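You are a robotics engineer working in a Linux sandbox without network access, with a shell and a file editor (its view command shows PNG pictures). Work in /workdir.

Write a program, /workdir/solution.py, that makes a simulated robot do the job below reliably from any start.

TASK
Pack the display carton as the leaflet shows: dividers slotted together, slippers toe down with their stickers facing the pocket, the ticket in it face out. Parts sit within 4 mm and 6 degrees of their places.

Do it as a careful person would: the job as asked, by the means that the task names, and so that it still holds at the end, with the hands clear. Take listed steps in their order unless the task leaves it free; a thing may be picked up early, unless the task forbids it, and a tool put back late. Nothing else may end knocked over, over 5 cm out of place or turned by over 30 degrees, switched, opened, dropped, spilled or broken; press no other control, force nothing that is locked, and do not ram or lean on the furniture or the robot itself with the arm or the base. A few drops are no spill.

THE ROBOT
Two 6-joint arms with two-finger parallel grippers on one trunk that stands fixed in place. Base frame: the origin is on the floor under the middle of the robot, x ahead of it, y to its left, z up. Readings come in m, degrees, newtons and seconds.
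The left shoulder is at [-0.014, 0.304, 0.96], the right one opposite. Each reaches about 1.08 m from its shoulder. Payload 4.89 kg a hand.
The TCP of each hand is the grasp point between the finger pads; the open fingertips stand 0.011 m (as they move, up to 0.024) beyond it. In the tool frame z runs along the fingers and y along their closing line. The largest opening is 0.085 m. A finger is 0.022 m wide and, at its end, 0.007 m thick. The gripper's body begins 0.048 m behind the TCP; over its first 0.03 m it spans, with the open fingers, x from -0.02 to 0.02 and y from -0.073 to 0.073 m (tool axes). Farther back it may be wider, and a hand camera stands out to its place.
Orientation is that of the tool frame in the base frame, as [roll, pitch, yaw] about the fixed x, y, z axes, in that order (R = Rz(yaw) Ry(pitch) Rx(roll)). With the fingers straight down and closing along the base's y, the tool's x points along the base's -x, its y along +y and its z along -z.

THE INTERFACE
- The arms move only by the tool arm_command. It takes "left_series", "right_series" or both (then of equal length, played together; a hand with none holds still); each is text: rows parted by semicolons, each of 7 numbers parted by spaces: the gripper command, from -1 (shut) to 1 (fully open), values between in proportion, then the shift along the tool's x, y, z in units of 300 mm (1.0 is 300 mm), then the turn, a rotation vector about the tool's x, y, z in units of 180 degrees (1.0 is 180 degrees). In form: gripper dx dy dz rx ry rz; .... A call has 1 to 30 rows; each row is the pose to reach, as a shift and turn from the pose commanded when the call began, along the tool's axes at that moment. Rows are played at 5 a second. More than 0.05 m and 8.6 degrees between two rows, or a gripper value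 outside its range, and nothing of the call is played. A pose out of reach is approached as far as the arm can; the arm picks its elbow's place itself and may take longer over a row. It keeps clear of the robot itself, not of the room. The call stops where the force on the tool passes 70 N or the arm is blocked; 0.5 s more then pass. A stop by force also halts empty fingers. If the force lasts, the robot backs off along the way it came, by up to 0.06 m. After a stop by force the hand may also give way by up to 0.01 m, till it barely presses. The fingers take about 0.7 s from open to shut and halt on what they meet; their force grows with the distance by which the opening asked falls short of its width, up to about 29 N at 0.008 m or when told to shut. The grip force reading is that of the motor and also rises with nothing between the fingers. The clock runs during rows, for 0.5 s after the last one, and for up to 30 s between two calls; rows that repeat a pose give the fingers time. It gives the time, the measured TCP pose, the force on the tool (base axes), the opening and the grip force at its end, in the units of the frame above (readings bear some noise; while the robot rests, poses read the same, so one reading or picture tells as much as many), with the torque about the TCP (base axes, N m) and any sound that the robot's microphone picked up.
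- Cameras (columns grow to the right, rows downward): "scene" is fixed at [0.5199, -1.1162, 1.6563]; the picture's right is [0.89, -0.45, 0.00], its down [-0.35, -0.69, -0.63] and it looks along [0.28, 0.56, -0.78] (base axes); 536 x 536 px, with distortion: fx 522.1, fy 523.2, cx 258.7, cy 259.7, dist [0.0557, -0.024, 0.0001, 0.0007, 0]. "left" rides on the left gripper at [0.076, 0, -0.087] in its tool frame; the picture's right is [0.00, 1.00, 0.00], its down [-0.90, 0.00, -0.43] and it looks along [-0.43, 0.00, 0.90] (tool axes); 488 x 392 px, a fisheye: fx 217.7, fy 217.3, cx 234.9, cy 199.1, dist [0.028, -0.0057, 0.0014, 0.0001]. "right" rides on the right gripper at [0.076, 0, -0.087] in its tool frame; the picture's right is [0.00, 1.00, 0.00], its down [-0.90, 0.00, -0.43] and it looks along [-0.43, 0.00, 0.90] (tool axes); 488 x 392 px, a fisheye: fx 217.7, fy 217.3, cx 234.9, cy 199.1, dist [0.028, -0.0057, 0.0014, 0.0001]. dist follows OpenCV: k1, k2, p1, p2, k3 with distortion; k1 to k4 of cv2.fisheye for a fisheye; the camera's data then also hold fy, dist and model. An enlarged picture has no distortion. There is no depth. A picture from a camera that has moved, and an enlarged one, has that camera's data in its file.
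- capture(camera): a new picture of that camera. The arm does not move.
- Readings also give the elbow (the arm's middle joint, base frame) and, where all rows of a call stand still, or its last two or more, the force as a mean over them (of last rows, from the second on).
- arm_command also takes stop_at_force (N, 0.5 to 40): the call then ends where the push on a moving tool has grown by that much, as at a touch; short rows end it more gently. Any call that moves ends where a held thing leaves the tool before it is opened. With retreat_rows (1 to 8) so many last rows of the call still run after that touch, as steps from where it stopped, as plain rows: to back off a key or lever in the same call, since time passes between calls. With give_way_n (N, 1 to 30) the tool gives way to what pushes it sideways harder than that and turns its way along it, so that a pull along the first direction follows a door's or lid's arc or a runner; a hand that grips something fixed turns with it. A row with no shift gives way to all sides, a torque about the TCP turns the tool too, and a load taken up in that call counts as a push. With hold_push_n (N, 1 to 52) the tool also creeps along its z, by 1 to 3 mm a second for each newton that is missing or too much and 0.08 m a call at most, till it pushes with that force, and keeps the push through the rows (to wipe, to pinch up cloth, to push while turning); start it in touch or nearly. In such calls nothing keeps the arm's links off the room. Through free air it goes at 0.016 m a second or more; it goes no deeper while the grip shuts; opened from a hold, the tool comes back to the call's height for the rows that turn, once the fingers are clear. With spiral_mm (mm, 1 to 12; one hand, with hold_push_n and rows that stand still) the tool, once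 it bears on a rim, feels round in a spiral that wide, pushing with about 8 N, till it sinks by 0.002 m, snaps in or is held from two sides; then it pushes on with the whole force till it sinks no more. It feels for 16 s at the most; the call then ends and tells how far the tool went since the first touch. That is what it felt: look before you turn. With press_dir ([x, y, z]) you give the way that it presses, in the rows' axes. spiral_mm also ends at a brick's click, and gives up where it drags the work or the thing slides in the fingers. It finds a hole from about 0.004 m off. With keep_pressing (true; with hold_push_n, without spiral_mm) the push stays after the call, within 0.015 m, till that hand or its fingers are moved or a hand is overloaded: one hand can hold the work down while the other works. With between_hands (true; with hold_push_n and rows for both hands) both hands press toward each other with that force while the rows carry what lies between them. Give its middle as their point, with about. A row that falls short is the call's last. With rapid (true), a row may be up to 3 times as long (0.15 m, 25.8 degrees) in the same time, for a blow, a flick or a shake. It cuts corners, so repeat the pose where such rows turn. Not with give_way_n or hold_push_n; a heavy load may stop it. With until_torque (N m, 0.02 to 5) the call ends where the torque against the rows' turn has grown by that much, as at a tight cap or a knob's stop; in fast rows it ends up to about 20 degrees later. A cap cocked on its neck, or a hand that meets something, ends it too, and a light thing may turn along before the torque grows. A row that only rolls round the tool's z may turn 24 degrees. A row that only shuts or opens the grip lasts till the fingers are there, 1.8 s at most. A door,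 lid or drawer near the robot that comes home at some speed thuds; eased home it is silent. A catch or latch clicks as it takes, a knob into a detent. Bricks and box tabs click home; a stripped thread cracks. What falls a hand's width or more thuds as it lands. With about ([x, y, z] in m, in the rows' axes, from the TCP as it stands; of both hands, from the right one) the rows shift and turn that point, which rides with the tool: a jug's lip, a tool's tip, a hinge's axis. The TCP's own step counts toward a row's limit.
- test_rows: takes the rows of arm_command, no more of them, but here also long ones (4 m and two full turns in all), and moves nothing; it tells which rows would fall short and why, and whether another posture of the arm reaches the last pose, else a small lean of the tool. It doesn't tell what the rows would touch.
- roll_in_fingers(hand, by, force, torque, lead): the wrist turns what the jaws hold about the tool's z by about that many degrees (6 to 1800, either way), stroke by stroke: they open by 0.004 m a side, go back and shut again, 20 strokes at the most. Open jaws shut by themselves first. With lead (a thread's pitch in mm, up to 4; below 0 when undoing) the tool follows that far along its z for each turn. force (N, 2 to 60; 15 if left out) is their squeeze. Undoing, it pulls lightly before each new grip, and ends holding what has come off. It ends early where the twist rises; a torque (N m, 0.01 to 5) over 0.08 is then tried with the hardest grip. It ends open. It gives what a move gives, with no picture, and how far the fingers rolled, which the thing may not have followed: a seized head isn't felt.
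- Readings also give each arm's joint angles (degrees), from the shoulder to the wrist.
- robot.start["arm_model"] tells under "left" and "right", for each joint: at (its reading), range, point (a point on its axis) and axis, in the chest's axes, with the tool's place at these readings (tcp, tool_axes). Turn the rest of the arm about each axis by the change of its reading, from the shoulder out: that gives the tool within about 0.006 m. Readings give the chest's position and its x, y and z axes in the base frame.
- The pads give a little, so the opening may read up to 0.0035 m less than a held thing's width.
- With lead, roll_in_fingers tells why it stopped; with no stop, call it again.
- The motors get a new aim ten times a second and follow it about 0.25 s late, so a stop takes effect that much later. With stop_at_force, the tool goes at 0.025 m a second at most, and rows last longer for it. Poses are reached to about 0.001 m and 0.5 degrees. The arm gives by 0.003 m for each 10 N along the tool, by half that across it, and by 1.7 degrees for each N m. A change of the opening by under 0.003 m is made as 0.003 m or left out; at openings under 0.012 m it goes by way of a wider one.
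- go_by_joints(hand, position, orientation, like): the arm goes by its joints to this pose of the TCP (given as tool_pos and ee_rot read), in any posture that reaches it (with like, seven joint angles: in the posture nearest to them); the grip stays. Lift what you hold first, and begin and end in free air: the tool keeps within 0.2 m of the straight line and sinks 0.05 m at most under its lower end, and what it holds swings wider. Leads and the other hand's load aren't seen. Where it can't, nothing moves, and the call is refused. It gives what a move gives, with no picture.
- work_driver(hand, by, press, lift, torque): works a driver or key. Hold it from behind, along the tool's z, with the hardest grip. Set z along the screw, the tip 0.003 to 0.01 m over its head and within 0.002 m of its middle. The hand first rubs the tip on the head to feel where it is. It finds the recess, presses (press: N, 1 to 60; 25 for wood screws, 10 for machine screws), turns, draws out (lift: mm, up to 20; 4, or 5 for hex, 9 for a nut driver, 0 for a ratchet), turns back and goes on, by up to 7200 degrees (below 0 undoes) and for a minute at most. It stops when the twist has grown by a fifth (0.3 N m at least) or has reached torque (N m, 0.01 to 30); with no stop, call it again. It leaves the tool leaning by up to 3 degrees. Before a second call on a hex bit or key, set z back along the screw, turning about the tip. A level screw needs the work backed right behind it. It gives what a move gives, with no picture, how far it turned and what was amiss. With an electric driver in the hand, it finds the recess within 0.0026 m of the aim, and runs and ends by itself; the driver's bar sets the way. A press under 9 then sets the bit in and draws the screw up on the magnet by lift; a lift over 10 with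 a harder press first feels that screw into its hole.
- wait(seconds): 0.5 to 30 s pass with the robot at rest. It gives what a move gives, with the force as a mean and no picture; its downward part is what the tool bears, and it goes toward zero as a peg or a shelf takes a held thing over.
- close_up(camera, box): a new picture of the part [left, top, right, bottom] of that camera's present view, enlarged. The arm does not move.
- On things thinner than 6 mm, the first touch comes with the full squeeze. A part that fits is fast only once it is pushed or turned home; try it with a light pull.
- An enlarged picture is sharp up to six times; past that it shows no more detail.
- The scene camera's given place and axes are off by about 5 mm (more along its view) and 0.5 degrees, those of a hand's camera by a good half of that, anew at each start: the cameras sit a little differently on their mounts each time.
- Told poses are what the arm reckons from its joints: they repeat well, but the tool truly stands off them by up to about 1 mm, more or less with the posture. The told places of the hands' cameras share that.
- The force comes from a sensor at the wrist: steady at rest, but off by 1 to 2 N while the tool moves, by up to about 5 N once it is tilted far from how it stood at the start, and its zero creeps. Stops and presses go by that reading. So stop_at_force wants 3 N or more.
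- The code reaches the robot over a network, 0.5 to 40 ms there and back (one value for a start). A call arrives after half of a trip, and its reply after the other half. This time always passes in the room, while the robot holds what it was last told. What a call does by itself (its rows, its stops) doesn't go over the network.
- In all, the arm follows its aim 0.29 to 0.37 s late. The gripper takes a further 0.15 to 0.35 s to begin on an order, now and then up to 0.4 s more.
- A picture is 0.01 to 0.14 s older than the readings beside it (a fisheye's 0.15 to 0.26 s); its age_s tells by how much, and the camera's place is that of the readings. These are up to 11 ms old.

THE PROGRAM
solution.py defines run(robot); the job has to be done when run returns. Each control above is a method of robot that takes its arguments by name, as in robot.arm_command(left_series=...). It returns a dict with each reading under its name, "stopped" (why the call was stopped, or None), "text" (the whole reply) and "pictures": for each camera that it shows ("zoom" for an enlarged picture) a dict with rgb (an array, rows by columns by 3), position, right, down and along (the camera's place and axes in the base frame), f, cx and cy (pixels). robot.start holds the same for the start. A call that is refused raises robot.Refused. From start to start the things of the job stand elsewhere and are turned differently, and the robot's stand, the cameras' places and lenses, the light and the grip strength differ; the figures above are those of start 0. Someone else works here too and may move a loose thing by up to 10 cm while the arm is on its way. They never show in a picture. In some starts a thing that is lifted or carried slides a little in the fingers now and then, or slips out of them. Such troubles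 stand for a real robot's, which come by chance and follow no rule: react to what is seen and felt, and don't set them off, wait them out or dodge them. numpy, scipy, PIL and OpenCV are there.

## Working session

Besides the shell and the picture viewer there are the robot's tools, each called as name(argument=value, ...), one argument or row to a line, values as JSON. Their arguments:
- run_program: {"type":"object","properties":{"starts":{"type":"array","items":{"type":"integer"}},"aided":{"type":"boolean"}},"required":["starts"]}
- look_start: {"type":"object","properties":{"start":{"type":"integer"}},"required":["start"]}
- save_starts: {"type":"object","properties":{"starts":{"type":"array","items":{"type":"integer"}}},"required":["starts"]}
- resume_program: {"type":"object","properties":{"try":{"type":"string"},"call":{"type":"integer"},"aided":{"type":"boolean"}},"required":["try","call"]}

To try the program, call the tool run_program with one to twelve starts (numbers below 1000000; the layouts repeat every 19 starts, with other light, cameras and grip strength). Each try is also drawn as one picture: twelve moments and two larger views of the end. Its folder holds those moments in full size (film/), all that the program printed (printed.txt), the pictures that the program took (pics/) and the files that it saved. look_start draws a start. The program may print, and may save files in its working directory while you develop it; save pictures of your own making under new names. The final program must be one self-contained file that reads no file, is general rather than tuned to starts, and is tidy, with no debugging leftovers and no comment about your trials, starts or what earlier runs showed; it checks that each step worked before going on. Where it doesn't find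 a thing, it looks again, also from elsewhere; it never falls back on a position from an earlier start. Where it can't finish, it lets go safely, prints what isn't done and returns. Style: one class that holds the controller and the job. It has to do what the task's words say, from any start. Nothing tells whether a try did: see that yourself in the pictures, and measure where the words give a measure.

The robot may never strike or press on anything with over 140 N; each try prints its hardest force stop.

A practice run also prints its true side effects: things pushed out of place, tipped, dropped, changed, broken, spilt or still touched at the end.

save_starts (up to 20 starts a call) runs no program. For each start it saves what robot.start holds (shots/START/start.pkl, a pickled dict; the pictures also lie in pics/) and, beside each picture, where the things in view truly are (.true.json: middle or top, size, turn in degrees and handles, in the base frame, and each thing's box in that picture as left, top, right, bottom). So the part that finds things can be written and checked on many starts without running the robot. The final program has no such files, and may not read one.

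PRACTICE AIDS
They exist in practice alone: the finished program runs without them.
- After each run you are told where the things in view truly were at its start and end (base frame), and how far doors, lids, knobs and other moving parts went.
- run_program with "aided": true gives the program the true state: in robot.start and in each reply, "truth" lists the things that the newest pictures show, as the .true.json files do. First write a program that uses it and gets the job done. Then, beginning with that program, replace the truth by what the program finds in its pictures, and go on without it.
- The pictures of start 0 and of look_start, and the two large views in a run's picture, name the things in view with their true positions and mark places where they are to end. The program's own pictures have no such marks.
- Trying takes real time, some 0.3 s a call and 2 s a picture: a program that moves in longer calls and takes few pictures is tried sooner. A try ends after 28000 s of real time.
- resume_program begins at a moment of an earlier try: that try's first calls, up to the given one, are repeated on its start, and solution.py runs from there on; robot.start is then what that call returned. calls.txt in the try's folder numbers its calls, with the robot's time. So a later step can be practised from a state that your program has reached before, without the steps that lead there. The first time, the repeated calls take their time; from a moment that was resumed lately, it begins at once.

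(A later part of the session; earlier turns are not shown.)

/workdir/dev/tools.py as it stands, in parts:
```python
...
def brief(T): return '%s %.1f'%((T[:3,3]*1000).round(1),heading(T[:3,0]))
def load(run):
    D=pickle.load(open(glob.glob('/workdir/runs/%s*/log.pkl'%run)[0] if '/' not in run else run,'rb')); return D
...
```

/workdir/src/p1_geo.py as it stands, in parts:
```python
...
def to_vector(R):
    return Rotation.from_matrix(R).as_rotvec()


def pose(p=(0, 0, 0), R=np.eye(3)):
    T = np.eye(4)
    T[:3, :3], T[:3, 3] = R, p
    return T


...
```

```bash
cd /workdir && sed -n 1,330p src/p5_control.py
```

```text
# ---------------------------------------------------------------- controller and job

ON_BENCH = pose((0, 0, BENCH))
WORK_AREA = np.array([(0.55, -1.0), (1.2, 0.16)])
WIDE, FOR_HEEL, FOR_CARD, SHUT = 0.085, 0.07, 0.022, 0.0
LEVEL_SPREAD = (0.007, 0.007, 0.0005, 0, 0, 4)
TOE_SHIFT, TOE_LEAN, FLOOR_GAP = 0.0005, 1.5, 0.0005


class Setback(Exception):
    """A step did not work; the job looks again and retries."""


class Packer:
    def __init__(self, robot):
        self.robot, self.reading = robot, dict(robot.start)
        self.arms = {side: read_arm(robot.start, side) for side in ("left", "right")}
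        self.asked = {side: WIDE for side in self.arms}
        self.lenses = robot.start["pictures"]
        self.mounts = {camera: np.eye(4) for camera in self.lenses}
        self.gains = {}
        self.overview = []
        self.carton = self.rack = self.leaflet = None
        self.loose = {}     # part: pose in the room
        self.packed = {}    # part: pose in the carton
        self.held = {}      # part: pose in the right hand

    # ------------------------------------------------------------ moving

    def tool(self, side="right"):
        return pose(self.reading[side + "_tool_pos"], turn("xyz", self.reading[side + "_ee_rot"]))

    def opening(self, side="right"):
        return self.reading[side + "_opening"]

    def joint_places(self, side):
        return forward(self.arms[side], np.array(self.reading[side + "_joint angles"])[MOVING_JOINTS])[1]

    def play(self, poses, side="right", **options):
        """Plays tool poses as rows. Gives the reason for a stop, or None."""
        origin = self.tool(side)
        for first in range(0, len(poses), 30):
            steps = [inverse(origin) @ goal for goal in poses[first:first + 30]]
            rows = [np.r_[2 * self.asked[side] / WIDE - 1, step[:3, 3] / 0.3, to_vector(step[:3, :3]) / np.pi]
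                    for step in steps]
            series = "; ".join(" ".join(f"{number:.6f}" for number in row) for row in rows)
            self.reading.update(self.robot.arm_command(**{side + "_series": series}, **options))
            if self.reading["stopped"]:
                return self.reading["stopped"]
            origin = origin @ steps[-1]
        return None

    def line(self, *goals, side="right", pace=0.03, **options):
        """Moves straight from goal to goal. Gives the reason for a stop, or None."""
        poses = [self.tool(side)]
        for goal in goals:
            count = int(np.max(apart(poses[-1], goal) / (pace, 6))) + 1
            poses += [blend(poses[-1], goal, share / count) for share in [*range(1, count), count - 0.25, count]]
        return self.play(poses[1:] + poses[-1:], side, **options)

    def grip(self, opening, side="right"):
        self.asked[side] = opening
        if self.play([self.tool(side)], side):
            self.play([self.tool(side)] * 4, side)

    def obstacles(self, *without):
        """All that is known to stand in the way, as boxes, less the named things."""
        things = {"bench": [(np.eye(4), (0.55, -1.2, 0), (1.5, 1.5, BENCH))],
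                  "unseen": [(ON_BENCH, (0.6, WORK_AREA[1, 1] + 0.1, 0), (1.5, 1.5, 0.15))]}
        if self.leaflet is not None:
            things["leaflet"] = [(self.leaflet @ pose(R=turn("x", -LEAFLET_LEAN)), (-LEAFLET_HALF_WIDTH, -0.003, 0),
                                  (LEAFLET_HALF_WIDTH, 0.1, LEAFLET_LENGTH))]
        if self.rack is not None:
            things["rack"] = [(self.rack, RACK * (-1, -1, 0), RACK),
                              (self.rack, (-0.141, -0.057, 0), (0.141, 0.057, RACK_RAILS))]
        if self.carton is not None:
            things["carton"] = [(self.carton, CARTON * (-1, -1, 0), CARTON), (self.carton, *POCKET)]
            things.update({part: body_boxes(part, self.carton @ T) for part, T in self.packed.items()})
        things.update({part: body_boxes(part, T) for part, T in self.loose.items()})
        return [box for name, boxes in things.items() if name not in without for box in boxes]

    def room_for(self, tools, opening, boxes, side="right"):
        """The least gap that hand and arm keep to the boxes at these poses; -1 if one is out of reach."""
        balls = []
        for tool in tools:
            joints = joints_for(self.arms[side], tool)
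            if joints is None:
                return -1
            balls += [moved_balls(tool, hand_balls(opening)), link_balls(forward(self.arms[side], joints)[1])]
        return clearance(np.vstack(balls), boxes)

    def travel(self, goal, side="right"):
        """Goes to a pose by the joints, lifting the arm as little as keeps it clear."""
        arm, boxes = self.arms[side], self.obstacles()
        start, end = joints_for(arm, self.tool(side), 0), joints_for(arm, goal, 0.5)
        if start is None or end is None:
            raise Setback("a pose is out of reach")
        loads = [moved_balls(T, body_balls(part)) for part, T in self.held.items() if side == "right"]
        hand = np.vstack([hand_balls(self.opening(side)), hand_balls(self.asked[side]), *loads])
        shoulder = np.eye(6)[1]
        for first, last in sorted(itertools.product((0, 3, 6, 10, 15, 24), repeat=2), key=sum):
            stops = [start, start - first * shoulder, end - last * shoulder, end]
            rows = [forward(arm, start)] + [row for a, b in itertools.pairwise(stops) if np.any(a != b)
                                            for row in joint_rows(arm, a, b)]
            gaps = clearance(np.array([np.vstack([moved_balls(T, hand), link_balls(p)]) for T, p in rows]), boxes)
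            way = np.cumsum([0] + [apart(a, b) @ (1, 0.001) for (a, _), (b, _) in itertools.pairwise(rows)])
            needed = np.minimum(gaps[0] + 0.15 * way, gaps[-1] + 0.15 * (way[-1] - way)).clip(max=0.028) - 0.006
            if np.all(gaps >= needed):
                break
        else:
            raise Setback("there is no free way")
        stopped = self.play([T for T, _ in rows[1:]] + [goal], side)
        if stopped or not near(self.tool(side), goal, 0.006, 3):
            raise Setback(f"the arm did not arrive ({stopped})")

    # ------------------------------------------------------------ looking

    def picture(self, points, camera="right"):
        """An enlarged picture of the part of a camera's view that holds the points."""
        lens = self.lenses[camera]
        eye = told_pose(lens) if camera == "scene" else self.tool(camera) @ HAND_CAMERA
        box = box_around(lens, apply(inverse(eye @ self.mounts[camera]), points))
        shot = self.robot.close_up(camera=camera, box=box)["pictures"]["zoom"]
        rgb = shot["rgb"].astype(np.float32) / 255
        if camera not in self.gains:
            self.gains[camera] = white_balance(rgb)
        hands = hand_boxes(self.tool(), self.opening()) + hand_boxes(self.tool("left"), self.opening("left"))
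        hands += [(pose(ball[:3]), -ball[3], ball[3]) for ball in link_balls(self.joint_places("right"))]
        return {"camera": camera, "rgb": rgb * self.gains[camera], "pose": told_pose(shot) @ self.mounts[camera],
                "f": shot["f"], "centre": np.array([shot["cx"], shot["cy"]]), "hands": hands, "maps": {}}

    def view(self, points, distance, spin=0, lean=0):
        """Takes the hand camera to where it sees the points, and takes a picture."""
        target = points.mean(0)
        outward = heading(target - self.arms["right"]["points"][0])
        for more, farther in itertools.product((0, 10, 20, 30, 40), (0, 0.05, 0.1)):
            tool = viewpoint(target, pointing(spin + outward, lean + more, outward), distance + farther)
            if self.room_for([tool], WIDE, self.obstacles()) > 0.025:
                self.travel(tool)
                return self.picture(points)
        raise Setback("there is no place to look from")

    def survey(self):
        """Pictures of the whole work area, each time from somewhat different places."""
        shift = 0.04 * np.sin(self.reading["t"]) if self.overview else 0
        self.overview = [self.view(corners((0.58, y - 0.2, BENCH), (1.1, y + 0.2, BENCH)), 0.46, spin, 5)
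                         for y, spin in ((-0.72 + shift, 20), (-0.42 + shift, 0), (-0.12 + shift, -20))]

    def best_match(self, name, model, guesses, pictures, least):
        fits = [fit(model, T, pictures, LEVEL_SPREAD, 0.014) for T in guesses[:10]]
        T, quality, _ = max(fits, key=lambda result: result[1], default=(None, 0, None))
        if quality < least:
            raise Setback(f"the {name} is not found")
        return T

    def carton_points(self):
        return apply(self.carton, corners(-CARTON * (1, 1, 0) - (0.015, 0.015, 0), CARTON + 0.015))

    def find_carton(self):
        model = carton_model(pocket=False)
        guesses = search(model[0], [ON_BENCH], self.overview, *WORK_AREA, range(-178, 0, 8))
        self.carton = self.best_match("carton", model, guesses, self.overview, 0.5)
        front = self.view(self.carton_points(), 0.25, 0, 28)
        self.carton = self.best_match("carton", model, [self.carton], [front], 0.5)
        lettering = [(side * x, -CARTON[1], z) for side in (-1, 1)
                     for x in np.linspace(0.07, 0.125, 30) for z in np.linspace(0.034, 0.058, 12)]
        if colour_share(front, "orange", apply(self.carton, lettering)) > 0.8:
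            self.carton = self.carton @ pose(R=turn("z", 180))
        return front

    def follow_carton(self, pictures):
        """Updates the carton's pose from pictures in which it should be about where it was."""
        dividers = [part for part in self.packed if part[0] in ("long", "short")]
        model = carton_model() + [moved_model(PLACES[part], card_top_model(part[0]))[0] for part in dividers]
        screens = self.obstacles("bench", "carton", "leaflet", *dividers)
        screens += [box for part, T in self.held.items() for box in body_boxes(part, self.tool() @ T)]
        T, quality, _ = fit(model, self.carton, pictures, (0.003, 0.003, 0.0003, 0, 0, 1.5), 0.008, screens)
        if quality < 0.55:
            raise Setback("the carton is not where it was")
        self.carton = raised(T, (BENCH - T[2, 3]) / 2)

    def calibrate(self, camera, pictures, spread, reach, play):
        self.carton, quality, correction = fit(carton_model(), self.carton, pictures, spread, reach, (), camera, play)
        if quality < 0.6:
            raise Setback(f"the {camera} camera's views of the carton do not agree")
        self.mounts[camera] = self.mounts[camera] @ correction
        return correction

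    def find_cards(self):
        """Reads which card stands in which seat of the rack."""
        points = apply(self.rack, corners((-0.155, -0.06, 0.04), (0.155, 0.06, 0.09)))
        pictures = [self.view(points, 0.25, -90), self.view(points, 0.24, 0, 18)]
        missing = [part for part in PLACES if part[0] in CARDS and part not in self.packed]
        middle = [{"rims": rim(level_rectangle(0.016, 0.0015, 0), 0.002), "colour": "light", "tolerance": 0.0003}]
        for y in RACK_SLOTS:
            top = self.rack @ pose((0, y, RACK[2] + 2 * CARDS["long"][2]))
            unbroken = fit(middle, top, pictures, (0, 0.002, 0, 0, 0, 0), 0.004)[1] > 0.4
            for x in (0,) if unbroken else (RACK_SEAT, -RACK_SEAT):
                face = apply(top, corners((x - 0.04, 0, -0.006), (x + 0.04, 0, 0)))
                kind = "long" if unbroken else "short" if colour_share(pictures[1], "card", face) > 0.5 else "ticket"
                seat = self.rack @ pose((x, y, RACK[2] + CARDS[kind][2]))
                T, quality, _ = fit(card_top_model(kind), seat, pictures, (0.005, 0.002, 0.0005, 0, 0, 1), 0.008)
                part = next((part for part in missing if part[0] == kind), None)
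                if part and quality > 0.55:
                    self.loose[part] = T
                    missing.remove(part)

    def find_slippers(self):
        screens = self.obstacles("bench", "leaflet")
        for part in PLACES:
            if part[0] not in CARDS and part not in self.packed and part not in self.loose:
                model = slipper_model(*part)
                guesses = search(model[0], [raised(ON_BENCH, SLIPPER[2])], self.overview, *WORK_AREA)
                fits = [fit(model, T, self.overview, LEVEL_SPREAD, 0.014, screens) for T in guesses[:12]]
                for T, quality, _ in sorted(fits, key=lambda result: -result[1]):
                    if quality > 0.7 and read_sticker(T, self.overview, screens) == part[0]:
                        self.loose[part] = T
                        break

    def set_up(self):
        """Finds all things, and how the cameras sit on their mounts."""
        self.travel(pose((0.45, 0.5, 1.1), DOWN), "left")
        scene = self.picture(corners((*WORK_AREA[0], BENCH), (*WORK_AREA[1], BENCH + 0.15)), "scene")
        guesses = search(leaflet_model()[0], [ON_BENCH], [scene], *WORK_AREA, range(-122, -57, 4), 0.01)
        self.leaflet = self.best_match("leaflet", leaflet_model(), guesses, [scene], 0.35)
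        self.survey()
        pictures = [self.find_carton()] + [self.view(self.carton_points(), 0.3, spin, 15) for spin in (70, -70)]
        correction = self.calibrate("right", pictures, (0.005, 0.005, 0, 0, 0, 2), 0.008, (0.003,) * 3 + (0.3,) * 3)
        for picture in self.overview:
            picture["pose"] = picture["pose"] @ correction
        guesses = search(rack_model()[0], [ON_BENCH], self.overview, *WORK_AREA, range(-178, 0, 8))
        guesses = [T for T in guesses if apart(T, self.carton)[0] > 0.12]
        self.rack = self.best_match("rack", rack_model(), guesses, self.overview, 0.5)
        self.find_cards()
        pictures = [self.picture(self.carton_points(), "scene")]
        scene["pose"] = scene["pose"] @ self.calibrate("scene", pictures, (0,) * 6, 0.035, (0.006,) * 3 + (0.5,) * 3)
        self.leaflet = self.best_match("leaflet", leaflet_model(), [self.leaflet], [scene, *self.overview], 0.3)
        self.find_slippers()

    # ------------------------------------------------------------ taking

    def close_on(self, part, tool, least, most):
        """Moves in on a loose part, shuts the fingers and checks that they hold something of its width."""
        if self.line(tool, stop_at_force=8) and not near(self.tool(), tool, 0.004, 3):
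            raise Setback("the fingers met something on their way in")
        self.grip(SHUT)
        T = self.loose.pop(part)
        if not least < self.opening() < most:
            raise Setback("the fingers did not get hold of it")
        self.held[part] = inverse(tool) @ T

    def take_card(self, part):
        kind, T = part[0], self.loose[part]
        place = self.carton @ PLACES[part]
        along, over = {"long": (0.02, 0), "short": (0.025, 0), "ticket": (0, 0.009)}[kind]
        grasps = [pose(R=turn("z", spin)) @ pose((-along, 0, CARDS[kind][2] + over), pointing(0, slant))
                  for slant in (0, 10, 20, -10, -20) for spin in (0, 180)]
        boxes = self.obstacles("carton", part, *self.packed)
        grasp = next((G for G in grasps if self.room_for([raised(at @ G, up) for at in (T, place) for up in (0, 0.1)],
                                                         FOR_CARD, boxes) > 0.003), None)
        if grasp is None:
            raise Setback("there is no way to grip it")
        self.asked["right"] = FOR_CARD
        self.travel(raised(T @ grasp, 0.05))
        self.close_on(part, T @ grasp, 0.001, 0.006)
        if self.line(raised(T @ grasp, 0.1), pace=0.02):
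            raise Setback("it did not come up")

    def packing_grasp(self, part, T):
        """A heel grasp (slant, skew) by which a slipper lying so can be put into its cell, or None."""
        place, boxes = self.carton @ PLACES[part], self.obstacles(part)
        for slant, skew in itertools.product((45, 52, 38, 60, 31), (0, 3, -3, 6, -6, 9, -9)):
            grasp = heel_grasp(slant, skew)
            if self.room_for([T @ grasp, backed(T @ grasp, 0.035), backed(T @ grasp, 0.07)], FOR_HEEL, boxes) > 0.002:
                tool = place @ heel_grasp(slant)
                if self.room_for([tool, backed(tool, 0.07), raised(tool, 0.17)], 0.03, boxes) > 0.004:
                    return slant, skew
        return None

    def approach_slipper(self, part, grasp):
        """Goes before a slipper and looks whether it still lies as it did."""
        T = self.loose[part]
        self.travel(backed(T @ grasp, 0.07))
        picture = self.picture(apply(T, corners(-SLIPPER - 0.01, SLIPPER + 0.01)))
        seen, quality, _ = fit(slipper_model(*part), T, [picture], LEVEL_SPREAD, 0.012, self.obstacles("bench", part))
        if quality < 0.65:
            del self.loose[part]
            raise Setback("it is not where it was")
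        self.loose[part] = seen
        return near(seen, T, 0.006, 3)

    def free_spots(self):
        """Points with bare bench, or only slippers, all round them."""
        ring = np.array([turn("z", a) @ (r, 0, 0) for a in range(0, 360, 12) for r in (0.02, 0.045, 0.065, 0.085)])
        spots = np.array([(x, y, BENCH) for x in np.arange(0.66, 0.93, 0.03) for y in np.arange(-0.84, 0.02, 0.03)])
        points = spots[:, None] + ring
        bare = [in_view(p, project(p, points)) * sample(colour_map(p, colour), project(p, points))
                for p in self.overview for colour in ("bench", *SLIPPER_COLOURS)]
        return spots[np.mean(np.max(bare, axis=0) > 0.5, axis=1) > 0.92]

    def relay_slipper(self, part):
        """Lays a slipper down anew, so that its heel can be gripped."""
        T, boxes = self.loose[part], self.obstacles(part)
        grasps = []
        for roll, slant, spin in itertools.product((0, 12, -12, 24, -24, 35, -35), (0, 20, -20, 40, -40), (90, -90)):
            axes = turn("y", roll) @ pointing(spin, slant, 90)
            grasp = backed(pose((0, 0.022, -0.005 + 0.0002 * abs(roll)), axes), 0.006)
            if self.room_for([T @ grasp, backed(T @ grasp, 0.07), raised(T @ grasp, 0.04)], WIDE, boxes) > 0.002:
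                grasps.append(grasp)
        others = self.obstacles(part, "bench")
        targets = [pose(spot + (0, 0, SLIPPER[2]), turn("z", yaw)) for spot in self.free_spots()
                   for yaw in range(-180, 1, 20)]
        for target in sorted(targets if grasps else [], key=lambda target: apart(T, target) @ (1, 0.0005)):
            if clearance(moved_balls(target, body_balls(part)), others) > 0.02 and self.packing_grasp(part, target) == (45, 0):
                grasp = next((G for G in grasps if self.room_for(
                    [target @ G, backed(target @ G, 0.07), raised(target @ G, 0.04)], WIDE, others) > 0.008), None)
                if grasp is not None:
                    break
        else:
            raise Setback("there is no way to grip it")
        self.asked["right"] = WIDE
        if self.approach_slipper(part, grasp):
            self.close_on(part, self.loose[part] @ grasp, 0.015, 0.064)
            self.line(raised(self.tool(), 0.04))
            self.travel(raised(target @ grasp, 0.04))
            self.line(raised(target @ grasp, 0.001), stop_at_force=5)
            self.release(WIDE)
            self.loose[part] = target
            self.line(backed(self.tool(), 0.07))
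```

```bash
cd /workdir && sed -n 331,800p src/p5_control.py; cat dev/debug.py
```

```text
    def take_slipper(self, part):
        for _ in range(5):
            choice = self.packing_grasp(part, self.loose[part])
            if choice is None:
                self.relay_slipper(part)
                continue
            self.asked["right"] = FOR_HEEL
            if self.approach_slipper(part, heel_grasp(*choice)):
                self.close_on(part, self.loose[part] @ heel_grasp(*choice), 0.018, 0.048)
                self.held[part] = self.held[part] @ pose((0, 0.003, 0))
                if self.line(raised(self.tool(), 0.04)):
                    raise Setback("it did not come up")
                return
        raise Setback("its heel cannot be gripped")

    # ------------------------------------------------------------ putting in

    def release(self, opening):
        self.grip(opening)
        self.held.clear()

    def round_place(self, part):
        """Points round the opening by which a part goes into its place."""
        x, y, _ = PLACES[part][:3, 3]
        half = CARTON[0] + 0.01 if part[0] == "long" else 0.08
        return apply(self.carton, corners((x - half, -0.07, 0.05), (x + half, 0.07, CARTON[2])))

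    def measure_held(self, part):
        """Above the carton: measures how the part sits in the fingers, and where the carton is."""
        T, half = self.tool() @ self.held[part], CARDS.get(part[0], SLIPPER) + 0.012
        points, opening = apply(T, corners(-half, half)), self.round_place(part)
        pictures = [self.picture(np.vstack([points, opening]), "scene"), self.picture(opening)]
        if part[0] in CARDS:
            model, spread = card_model(part[0]), (0.004, 0.0005, 0.005, 0.5, 3, 0.5)
        else:
            pictures.append(self.picture(points))
            model, spread = slipper_model(*part, self.opening() / HEEL_WIDTH), (0.001, 0.004, 0.004, 3, 2, 3, 0.03)
        grip = pose(inverse(self.held[part])[:3, 3])
        T, quality, _ = fit(moved_model(inverse(grip), model), T @ grip, pictures, spread, 0.018)
        if quality < 0.6:
            raise Setback("it does not sit in the fingers as it should")
        self.held[part] = inverse(self.tool()) @ T @ inverse(grip)
        self.follow_carton(pictures[:2])

    def put_in(self, part):
        """Lowers the held part into its place and lets go."""
        place = PLACES[part]
        if part[0] in CARDS:
            depth = 0.045 if part[0] == "ticket" else 0.085
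            way = [raised(place, depth + 0.004), raised(place, -0.001)]
        else:
            side = 1 if part[0] == "left" else -1
            place = pose((side * TOE_SHIFT, 0, FLOOR_GAP)) @ place @ pose(R=turn("z", side * TOE_LEAN))
            way = [pose((0, -0.004, 0.084)) @ place, pose((0, -0.003, 0.045)) @ place, raised(place, 0.02), place]
        hover = raised(self.carton @ place, 0.103) @ inverse(self.held[part])
        self.travel(hover if part[0] in CARDS else raised(hover, 0.07))
        if self.line(hover):
            raise Setback("it was lost over the carton")
        self.measure_held(part)
        tools = [self.carton @ T @ inverse(self.held[part]) for T in (raised(way[0], 0.012), *way)]
        stopped = self.line(*tools[:2]) or self.line(*tools[2:], stop_at_force=4)
        if not near(self.tool(), tools[-1], 0.004, 3):
            raise Setback(f"it did not go all the way in ({stopped})")
        self.release({"long": FOR_CARD, "short": FOR_CARD, "ticket": 0.015}.get(part[0], 0.062))
        self.packed[part] = PLACES[part]
        self.line(backed(self.tool(), 0.04), raised(backed(self.tool(), 0.06), 0.05))

    def misplacement(self, part, pictures):
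        """How far (m, degrees) a packed part is seen to be from its place."""
        T = self.carton @ PLACES[part]
        screens = self.obstacles("bench", "carton", "leaflet", part)
        screens.append((self.carton, CARTON * (-1, -1, 0), CARTON - (0, 0, 0.007)))
        if part[0] in ("long", "short"):
            model, spread = card_top_model(part[0]), (0.001, 0.001, 0.003, 0, 1, 0.5)
        elif part[0] == "ticket":
            model, spread = card_model("ticket"), (0.002, 0.002, 0.003, 3, 1, 1)
            screens.append((self.carton, *POCKET))
        else:
            model, spread = slipper_model(*part), (0.003, 0.002, 0.002, 2, 2, 3)
        seen, quality, _ = fit(model, T, pictures, spread, 0.012, screens)
        if quality < 0.45:
            raise Setback("it is not seen in its place")
        self.packed[part] = inverse(self.carton) @ seen
        return apart(seen, T)

    def pack_part(self, part):
        if part not in self.held and part not in self.packed:
            if part not in self.loose:
                raise Setback("it is not found")
            if part[0] in CARDS:
                self.take_card(part)
            else:
                self.take_slipper(part)
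        if part in self.held:
            self.put_in(part)
        half = CARDS.get(part[0], SLIPPER)
        points = np.vstack([self.round_place(part), apply(self.carton @ PLACES[part], corners(-half, half))])
        pictures = [self.picture(points), self.picture(points, "scene")]
        self.follow_carton(pictures)
        self.misplacement(part, pictures)

    def recover(self):
        if self.opening() < 0.001:
            self.held.clear()
        if not self.held:
            self.grip(max(self.asked["right"], FOR_CARD))
        self.line(raised(self.tool(), max(BENCH + 0.2 - self.tool()[2, 3], 0)))
        if not self.held:
            self.survey()
            self.loose = {part: T for part, T in self.loose.items() if part[0] in CARDS}
            self.find_slippers()

    def pack(self):
        self.set_up()
        for part in PLACES:
            for attempt in range(3):
                try:
                    self.pack_part(part)
                    break
                except Setback as setback:
                    if "not found" in str(setback):
                        break
                    self.recover()


def run(robot):
    Packer(robot).pack()

# ---- development harness (not part of the final program)
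import pickle as _pk, sys as _sys, time as _time, traceback as _tb
np.set_printoptions(precision=1, suppress=True, linewidth=200)
_out=open('out.txt','w'); _pics=[]; _fits=[]; _cur=[None]; _calls=[0]; _truth={}
def _log(*a): print('%5.0f c%d'%(_cur[0].reading['t'],_calls[0]),*a,file=_out,flush=True)
def _six(D): return np.r_[D[:3,3]*1000,np.degrees(to_vector(D[:3,:3]))]
_fit=fit
def fit(model,T,pictures,spread,reach=0.005,screens=(),*a):
    r=_fit(model,T,pictures,spread,reach,screens,*a); f=_sys._getframe(1)
    name=f.f_code.co_name
    _fits.append(dict(name=name,model=model,T=T,pics=[(p['id'],p['pose']) for p in pictures],args=(spread,reach,screens,*a),result=r))
    _log('  fit',len(_fits)-1,name,'q %.2f'%r[1],_six(inverse(T)@r[0]),'cam',_six(r[2]),[p['id'] for p in pictures])
    return r
class _Link:
    def __init__(s,robot): s.r=robot; s.start=robot.start; s.Refused=robot.Refused
    def __getattr__(s,name):
        def call(**kw):
            _calls[0]+=1; r=getattr(s.r,name)(**kw)
            if r.get('truth'):
                tool=np.array(r.get('right_tool_pos',_cur[0].reading['right_tool_pos']))
                for t in r['truth']:
                    o=[u for u in _truth.get('now',[]) if u['name']==t['name']]
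                    if o and min(np.linalg.norm(np.subtract(u['centre'],t['centre'])) for u in o)>0.006 and not any(t['name'].split()[0] in (h[0],'size') for h in _cur[0].held if not r.get('stopped')):
                        _log('MOVED',t['name'],o[0]['centre'],o[0]['yaw'],'->',t['centre'],t['yaw'],t['tilt'],t['foot_top_z'],'tool',tool.round(2).tolist())
                _truth['now']=r['truth']
            if r.get('stopped'): _log('STOP' if 'as much as' not in r['stopped'] else '  touch',r['stopped'][11:70],r.get('right_force'),r.get('right_opening'))
            if 'sound' in r.get('text','') or 'thud' in r.get('text',''): _log('SOUND',[l for l in r['text'].split('\n') if 'sound' in l or 'thud' in l])
            return r
        return call
def _wrap(name):
    g=getattr(Packer,name)
    def f(s,*a,**k):
        _log(name,*[x for x in a if isinstance(x,(str,tuple,float))]); t=_time.process_time()
        try: r=g(s,*a,**k)
        except Setback as e:
            if not hasattr(e,'seen'): _log('SETBACK in',name,*[x for x in a if isinstance(x,tuple)][:1],e); e.seen=1
            raise
        if name=='misplacement': _log('PLACED',a[0],_six(pose(s.packed[a[0]][:3,3]-PLACES[a[0]][:3,3],s.packed[a[0]][:3,:3]@PLACES[a[0]][:3,:3].T)))
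        if name=='close_on': _log('  opening %.1f'%(s.opening()*1000),s.reading['right_grasp_force'])
        if name=='pack_part': _states.append((_calls[0],_pk.dumps({k:v for k,v in s.__dict__.items() if k not in('robot','reading','overview')}),[(p['id'],p['pose']) for p in s.overview]))
        if _time.process_time()-t>8: _log('  cpu',name,round(_time.process_time()-t))
        return r
    setattr(Packer,name,f)
_states=[]
for _n,_v in list(vars(Packer).items()):
    if callable(_v) and _n not in 'tool opening joint_places play line grip obstacles room_for picture carton_points packing_grasp __init__ best_match free_spots round_place view follow_carton travel pack'.split(): _wrap(_n)
_picture=Packer.picture
def _pic(s,*a,**k):
    p=_picture(s,*a,**k); p['id']=len(_pics)
    _pics.append({**p,'rgb':cv2.imencode('.png',np.round(p['rgb']/s.gains[p['camera']]*255).astype(np.uint8))[1],'gain':s.gains[p['camera']],'maps':{},'truth':_truth.get('now'),'tool':s.tool(),'opening':s.opening(),'tag':_sys._getframe(1).f_code.co_name})
    return p
Packer.picture=_pic
def job(p): p.pack()
def run(robot):
    p=Packer(_Link(robot)); _cur[0]=p
    try: job(p)
    except Exception: _tb.print_exc(file=_out); print('EXC',_tb.format_exc()[-150:])
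    _out.close(); _pk.dump(dict(pics=_pics,fits=_fits,states=_states,start={k:v for k,v in robot.start.items()}),open('log.pkl','wb'))
```

```bash
cd /workdir && cat dev/sum.py dev/show.py dev/tools.py dev/lib.py dev/ed.py; grep -n "take_card" -A32 runs/014_start2/out.txt | sed -n 1,60p | cut -c1-190
```

```text
# sum.py run-prefix [-v]: compact summary
import glob,re,sys,numpy as np
np.set_printoptions(precision=1,suppress=True,linewidth=200)
allq={};allp=[]
for d in sorted(glob.glob('/workdir/runs/%s*'%sys.argv[1])):
    try: L=[re.sub(' +',' ',l.strip()) for l in open(d+'/out.txt')]
    except Exception as e: print(d,e); continue
    print('==',d.split('/')[-1],L[-1][:60]); last={}; first={}
    for l in L:
        m=re.match(r'\d+ c\d+ fit (\d+) (\w+) q (\S+)',l)
        if m and not m[2].startswith(('find_','best_')): allq.setdefault(m[2],[]).append((float(m[3]),d.split('start')[-1]+':'+m[1]))
        m=re.search(r"PLACED \('(\w+)', '([\w ]+)'\) \[(.*)\]",l)
        if m: last[m[1],m[2]]=np.array(m[3].split(),float); first.setdefault((m[1],m[2]),last[m[1],m[2]])
        if re.search('SETBACK|MOVED|STOP|SOUND|Error|Setback|NOTE|Refused',l): print('  ',l.replace(' toddler slipper','').replace("'",'')[:170])
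    print('   placed',' '.join('%s%s %.1f/%.0f'%(k[0][0].upper(),k[1][0],np.linalg.norm(v[:3]),np.linalg.norm(v[3:])) for k,v in last.items()))
    allp+=[v*((1,1,1,1,1,1) if k[0]=='left' else (-1,1,1,1,-1,-1)) for k,v in first.items() if k[0] in('left','right')]
for k,v in allq.items(): print(k,'median %.2f'%np.median([a for a,_ in v]),' '.join('%.2f@%s'%a for a in sorted(v)[:5]))
if allp: print('first placements',len(allp),'mean',np.mean(allp,0),'sd',np.std(allp,0),'x',np.percentile(np.array(allp)[:,0],[0,10,25,50,75,90,100]))
# show.py run scale cols items...   item: fN (fit), pN (picture)
exec(open('/workdir/dev/lib.py').read())
D=load(sys.argv[1]); sc=float(sys.argv[2]); ims=[];lab=[]
for a in sys.argv[4:]:
    if a[0]=='p': ims.append(draw(getpic(D,int(a[1:])),[],sc)); lab.append(a)
    else:
        f=D['fits'][int(a[1:])]
        for i,T in f['pics']:
            p=getpic(D,i,T)
            if p['camera']==(f['args'][3] if len(f['args'])>3 else 'scene'): p['pose']=T@f['result'][2]
            ims.append(draw(p,[(f['model'],f['result'][0])],sc,f['args'][2])); lab.append('%s p%d %s %.2f'%(a,i,f['name'],f['result'][1]))
sheet(ims,int(sys.argv[3]),labels=lab)
import pickle,json,glob,sys,os,time
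np.set_printoptions(precision=2,suppress=True,linewidth=170)
def mk(c,corr=np.eye(4),gain=1):
    return dict(rgb=c['rgb'].astype(np.float32)/255*np.float32(gain),f=c['f'],centre=np.array([c['cx'],c['cy']]),pose=told_pose(c)@corr,hands=hand_boxes(c['tool'],c.get('opening',0.085)) if 'tool' in c else [],maps={},tag=c.get('tag'),truth=c.get('truth'),tool=c.get('tool'),camera=c.get('cam'))
def draw(pic,items,scale=1,screens=()):
    im=cv2.resize((np.clip(pic['rgb'],0,1)*255).astype(np.uint8),None,fx=scale,fy=scale,interpolation=cv2.INTER_CUBIC if scale>1 else cv2.INTER_AREA)
    for model,T in items:
      for part in model:
        pts,n,tab=edge_candidates(part,T,pic,0.002+part['tolerance'],screens)
        if not len(pts): continue
        px=project(pic,apply(T,pts))
        ok=np.any((tab[:,7:]>0.2)&(np.abs(tab[:,2:7]-(px*n).sum(1)[:,None])<2.2*tab[:,1:2]),1)
        for p,o in zip(px,ok): cv2.circle(im,tuple(np.round(((np.clip(p,-50,2000)+0.5)*scale-0.5)*16).astype(int).tolist()),14,(0,255,0) if o else (255,0,255),-1,cv2.LINE_AA,4)
    return im
def sheet(ims,cols,out='/workdir/dev/a.png',labels=None):
    h=max(i.shape[0] for i in ims);w=max(i.shape[1] for i in ims)
    W=np.zeros((h*((len(ims)+cols-1)//cols),w*min(cols,len(ims)),3),np.uint8)
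    for k,i in enumerate(ims):
        if i.dtype!=np.uint8: i=(np.clip(i,0,1)*255).astype(np.uint8)
        if i.ndim==2: i=np.dstack([i]*3)
        W[h*(k//cols):h*(k//cols)+i.shape[0],w*(k%cols):w*(k%cols)+i.shape[1]]=i
        if labels: cv2.putText(W,str(labels[k]),(w*(k%cols)+4,h*(k//cols)+14),0,0.45,(255,255,0),1,cv2.LINE_AA)
    cv2.imwrite(out,W[...,::-1])
def brief(T): return '%s %.1f'%((T[:3,3]*1000).round(1),heading(T[:3,0]))
def load(run):
    D=pickle.load(open(glob.glob('/workdir/runs/%s*/log.pkl'%run)[0] if '/' not in run else run,'rb')); return D
def getpic(D,i,T=None):
    p=dict(D['pics'][i]); p['rgb']=cv2.imdecode(p['rgb'],1).astype(np.float32)/255*p['gain']; p['maps']={}
    if T is not None: p['pose']=T
    return p
for f in ('p0_head','p1_geo','p2_things','p3_vision','p4_arm'): exec(compile(open('/workdir/src/%s.py'%f).read(),f+'.py','exec'))
exec(open('/workdir/dev/tools.py').read())
import re
class F:
    def __init__(s,n): s.p='/workdir/'+n; s.t=open(s.p).read()
    def rep(s,a,b):
        assert s.t.count(a)==1,(s.t.count(a),a); s.t=s.t.replace(a,b); return s
    def fn(s,name,new):
        m=re.search(r'^( *)def %s\(.*\n(?:\1 .*\n|\n(?=\1 ))*'%name,s.t,re.M); assert m,name
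        s.t=s.t[:m.start()]+new.strip('\n')+('\n' if new else '')+s.t[m.end()+(0 if new else 1):]; return s
    def save(s): open(s.p,'w').write(s.t)
148:   35 c19 take_card ('long', 'divider')
149-   49 c20 close_on ('long', 'divider') 0.001 0.006
150-   53 c22   opening 2.7 22.8
151-   55 c23 put_in ('long', 'divider')
152-   59 c25 measure_held ('long', 'divider')
153-   59 c27   fit 137 measure_held q 0.97 [-2.9  0.6  0.9 -0.3 -0.4 -0.2] cam [ 0.2 -0.1  0.   0.   0.   0. ] [10, 11]
154-   59 c27   fit 138 follow_carton q 0.96 [ 0.5 -0.   0.3  0.   0.  -0. ] cam [0.3 0.  0.  0.  0.  0. ] [10, 11]
155-   61 c29 MOVED long divider [0.909, -0.452, 0.869] -90.0 -> [0.91, -0.453, 0.863] -90.0 0 [0.825, 0.901] tool [0.91, -0.43, 0.9]
156-   61 c29   touch row 1 (right hand): the force on the tool changed by as muc [0.3, -0.2, 0.3] 0.0027
157-   62 c29 SETBACK in put_in ('long', 'divider') it did not go all the way in (stopped in row 1 (right hand): the force on the tool changed by as much as was asked; the commanded pose now
158-   62 c29 recover
159-   63 c30 pack_part ('long', 'divider')
160-   63 c30 put_in ('long', 'divider')
161-   66 c32 measure_held ('long', 'divider')
162-   66 c34   fit 139 measure_held q 0.98 [-0.9  0.3 -0.4  0.  -0.1  0.1] cam [ 0.1 -0.1  0.   0.   0.   0. ] [12, 13]
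163-   66 c34   fit 140 follow_carton q 0.96 [ 2.1  0.5  0.3  0.   0.  -0. ] cam [0.5 0.  0.  0.  0.  0. ] [12, 13]
164-   68 c36 MOVED long divider [0.909, -0.455, 0.871] -91.0 -> [0.91, -0.457, 0.849] -91.0 7 [0.795, 0.904] tool [0.91, -0.43, 0.89]
165-   68 c36   touch row 2 (right hand): the force on the tool changed by as muc [0.1, -0.7, 0.1] 0.0027
166-   70 c36 SETBACK in put_in ('long', 'divider') it did not go all the way in (stopped in row 2 (right hand): the force on the tool changed by as much as was asked; the commanded pose now
167-   70 c36 recover
168-   71 c37 pack_part ('long', 'divider')
169-   71 c37 put_in ('long', 'divider')
170-   74 c39 measure_held ('long', 'divider')
171-   74 c41   fit 141 measure_held q 0.96 [-2.7 -0.2 -0.3 -0.  -6.6 -0.1] cam [ 0.2 -0.1  0.   0.   0.   0. ] [14, 15]
172-   74 c41   fit 142 follow_carton q 0.96 [ 5.3  1.   0.9  0.   0.  -0.1] cam [ 1.1 -0.3  0.   0.   0.   0. ] [14, 15]
173-   76 c43 MOVED long divider [0.91, -0.46, 0.87] -91.0 -> [0.91, -0.461, 0.859] -91.0 2 [0.815, 0.903] tool [0.91, -0.44, 0.9]
174-   76 c43   touch row 1 (right hand): the force on the tool changed by as muc [0.8, 0.7, 0.1] 0.0027
175-   78 c43 SETBACK in put_in ('long', 'divider') it did not go all the way in (stopped in row 1 (right hand): the force on the tool changed by as much as was asked; the commanded pose now
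176-   78 c43 recover
177-   79 c44 pack_part ('short', 'divider 1')
178:   79 c44 take_card ('short', 'divider 1')
179-   83 c45 close_on ('short', 'divider 1') 0.001 0.006
180-   87 c47   opening 2.7 22.9
181-   89 c48 put_in ('short', 'divider 1')
182-   94 c50 measure_held ('short', 'divider 1')
183-   94 c52   fit 143 measure_held q 0.93 [ 0.2  0.2  0.1 -0.1 -0.2 -0.4] cam [ 0.1 -0.3  0.   0.   0.   0. ] [16, 17]
184-   94 c52   fit 144 follow_carton q 0.95 [-0.3 -0.4  0.   0.   0.   0. ] cam [ 0.4 -0.2  0.   0.   0.   0. ] [16, 17]
185-   96 c54 MOVED short divider [0.693, -0.343, 0.786] -90.0 -> [0.911, -0.388, 0.807] 0.0 0 [0.769, 0.845] tool [0.89, -0.39, 0.85]
186-   96 c54   touch row 4 (right hand): the force on the tool changed by as muc [0.2, 1.1, 1.5] 0.0027
187-   99 c54 SETBACK in put_in ('short', 'divider 1') it did not go all the way in (stopped in row 4 (right hand): the force on the tool changed by as much as was asked; the commanded pose 
188-   99 c54 recover
189-  101 c55 pack_part ('short', 'divider 1')
190-  101 c55 put_in ('short', 'divider 1')
191-  104 c57 measure_held ('short', 'divider 1')
192-  104 c59   fit 145 measure_held q 0.90 [-0.2 -0.1  0.  -0.   0.  -0. ] cam [ 0.1 -0.2  0.   0.   0.   0. ] [18, 19]
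193-  104 c59   fit 146 follow_carton q 0.97 [-0.1  0.3  0.   0.   0.   0. ] cam [ 0.5 -0.1  0.   0.   0.   0. ] [18, 19]
194-  106 c61 MOVED short divider [0.693, -0.343, 0.786] -90.0 -> [0.911, -0.387, 0.807] 0.0 0 [0.769, 0.845] tool [0.89, -0.39, 0.85]
195-  106 c61   touch row 4 (right hand): the force on the tool changed by as muc [0.5, 0.0, 2.0] 0.0027
196-  109 c61 SETBACK in put_in ('short', 'divider 1') it did not go all the way in (stopped in row 4 (right hand): the force on the tool changed by as much as was asked; the commanded pose 
197-  109 c61 recover
198-  111 c62 pack_part ('short', 'divider 1')
199-  111 c62 put_in ('short', 'divider 1')
200-  114 c64 measure_held ('short', 'divider 1')
201-  114 c66   fit 147 measure_held q 0.95 [-0.1  0.3  0.1 -0.  -0.  -0. ] cam [ 0.1 -0.2  0.   0.   0.   0. ] [20, 21]
202-  114 c66   fit 148 follow_carton q 0.97 [-1.3  0.4  0.1  0.   0.   0.1] cam [0.3 0.  0.  0.  0.  0. ] [20, 21]
203-  116 c68 MOVED short divider [0.693, -0.343, 0.786] -90.0 -> [0.911, -0.386, 0.807] 0.0 0 [0.769, 0.845] tool [0.89, -0.39, 0.85]
204-  116 c68   touch row 4 (right hand): the force on the tool changed by as muc [0.5, 0.6, 1.8] 0.0027
205-  119 c68 SETBACK in put_in ('short', 'divider 1') it did not go all the way in (stopped in row 4 (right hand): the force on the tool changed by as much as was asked; the commanded pose 
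206-  119 c68 recover
207-  121 c69 pack_part ('short', 'divider 2')
```

View /workdir/start0/pics/000_scene.png

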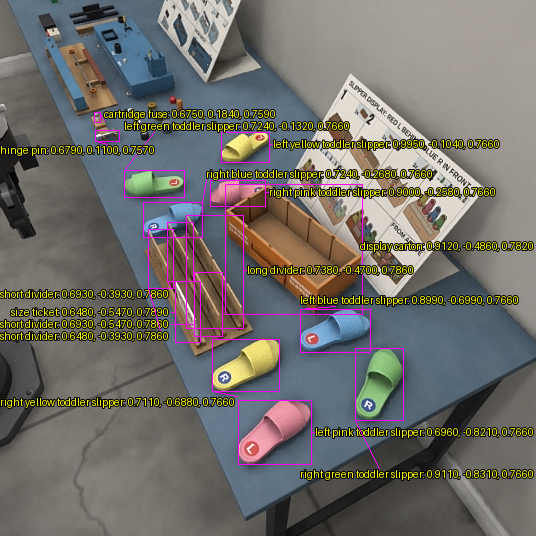

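```bash
cd /workdir && python3 dev/show.py 014 0.9 2 f137 f138 && cat > dev/q.py <<'E'
exec(open('/workdir/dev/lib.py').read())
D=load('014')
for k in (137,138,139,140,141,142):
    f=D['fits'][k]; p=D['pics'][f['pics'][0][0]]
    T=f['result'][0]
    if f['name']=='measure_held':
        c=np.vstack(f['model'][0]['solids']).mean(0); T=T@pose(c)
    print(k,f['name'],brief(T),[(t['name'],t['centre'],t['yaw'],t['tilt']) for t in p['truth'] if t['name'] in('long divider','display carton')], p['tool'][:3,3])
for k,f in enumerate(D['fits']):
    if f['name'] in('calibrate','find_cards'): print(k,f['name'],brief(f['result'][0]),round(f['result'][1],2), (f['result'][2][:3,3]*1000).round(1),np.degrees(to_vector(f['result'][2][:3,:3])).round(2))
print([ (t['name'],t['centre'],t['yaw']) for t in D['pics'][3]['truth'] if 'slipper' not in t['name']])
E
python3 dev/q.py
```

```text
137 measure_held [ 909.9 -445.6  887.5] -90.7 [('display carton', [0.905, -0.449, 0.782], -90.0, 0), ('long divider', [0.909, -0.448, 0.886], -90.0, 0)] [ 0.91 -0.43  0.92]
138 follow_carton [ 909.6 -448.9  741. ] -90.4 [('display carton', [0.905, -0.449, 0.782], -90.0, 0), ('long divider', [0.909, -0.448, 0.886], -90.0, 0)] [ 0.91 -0.43  0.92]
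139 measure_held [ 909.9 -447.3  885. ] -90.2 [('display carton', [0.905, -0.451, 0.782], -90.0, 0), ('long divider', [0.909, -0.451, 0.884], -90.0, 0)] [ 0.91 -0.43  0.92]
140 follow_carton [ 910.1 -451.   740.8] -90.4 [('display carton', [0.905, -0.451, 0.782], -90.0, 0), ('long divider', [0.909, -0.451, 0.884], -90.0, 0)] [ 0.91 -0.43  0.92]
141 measure_held [ 910.5 -452.7  887.9] -90.7 [('display carton', [0.906, -0.456, 0.782], -90.0, 0), ('long divider', [0.91, -0.457, 0.888], -91.0, 6)] [ 0.91 -0.43  0.92]
142 follow_carton [ 911.  -456.4  741.3] -90.5 [('display carton', [0.906, -0.456, 0.782], -90.0, 0), ('long divider', [0.91, -0.457, 0.888], -91.0, 6)] [ 0.91 -0.43  0.92]
21 calibrate [ 909.7 -448.4  740.8] -90.4 0.74 [-0.1 -0.4 -1. ] [0.12 0.02 0.15]
31 find_cards [ 739.3 -419.8  824.1] -89.9 0.74 [0. 0. 0.] [0. 0. 0.]
32 find_cards [ 739.1 -420.   786.4] -90.1 0.93 [0. 0. 0.] [0. 0. 0.]
33 find_cards [ 694.4 -419.8  824.1] -89.9 0.31 [0. 0. 0.] [0. 0. 0.]
34 find_cards [ 693.9 -497.4  786.5] -90.0 0.98 [0. 0. 0.] [0. 0. 0.]
35 find_cards [ 693.9 -343.   786.5] -90.1 0.97 [0. 0. 0.] [0. 0. 0.]
36 find_cards [ 648.  -419.9  824.1] -89.9 0.22 [0. 0. 0.] [0. 0. 0.]
37 find_cards [ 648.9 -497.3  789.6] -90.1 0.86 [0. 0. 0.] [0. 0. 0.]
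38 find_cards [ 648.9 -342.9  786.6] -90.0 1.0 [0. 0. 0.] [0. 0. 0.]
39 calibrate [ 909.7 -448.4  740.8] -90.4 0.84 [-6.4 -1.8  0. ] [ 0.12  0.06 -0.13]
[('display carton', [0.905, -0.449, 0.782], -90.0), ('long divider', [0.738, -0.42, 0.786], -90.0), ('size ticket', [0.648, -0.497, 0.789], -90.0), ('short divider', [0.693, -0.343, 0.786], -90.0), ('short divider', [0.693, -0.497, 0.786], -90.0), ('short divider', [0.648, -0.343, 0.786], -90.0), ('fuse cap', [0.835, 0.12, 0.754], -90.0), ('timer knob', [0.77, 0.12, 0.749], -90.0)]
```

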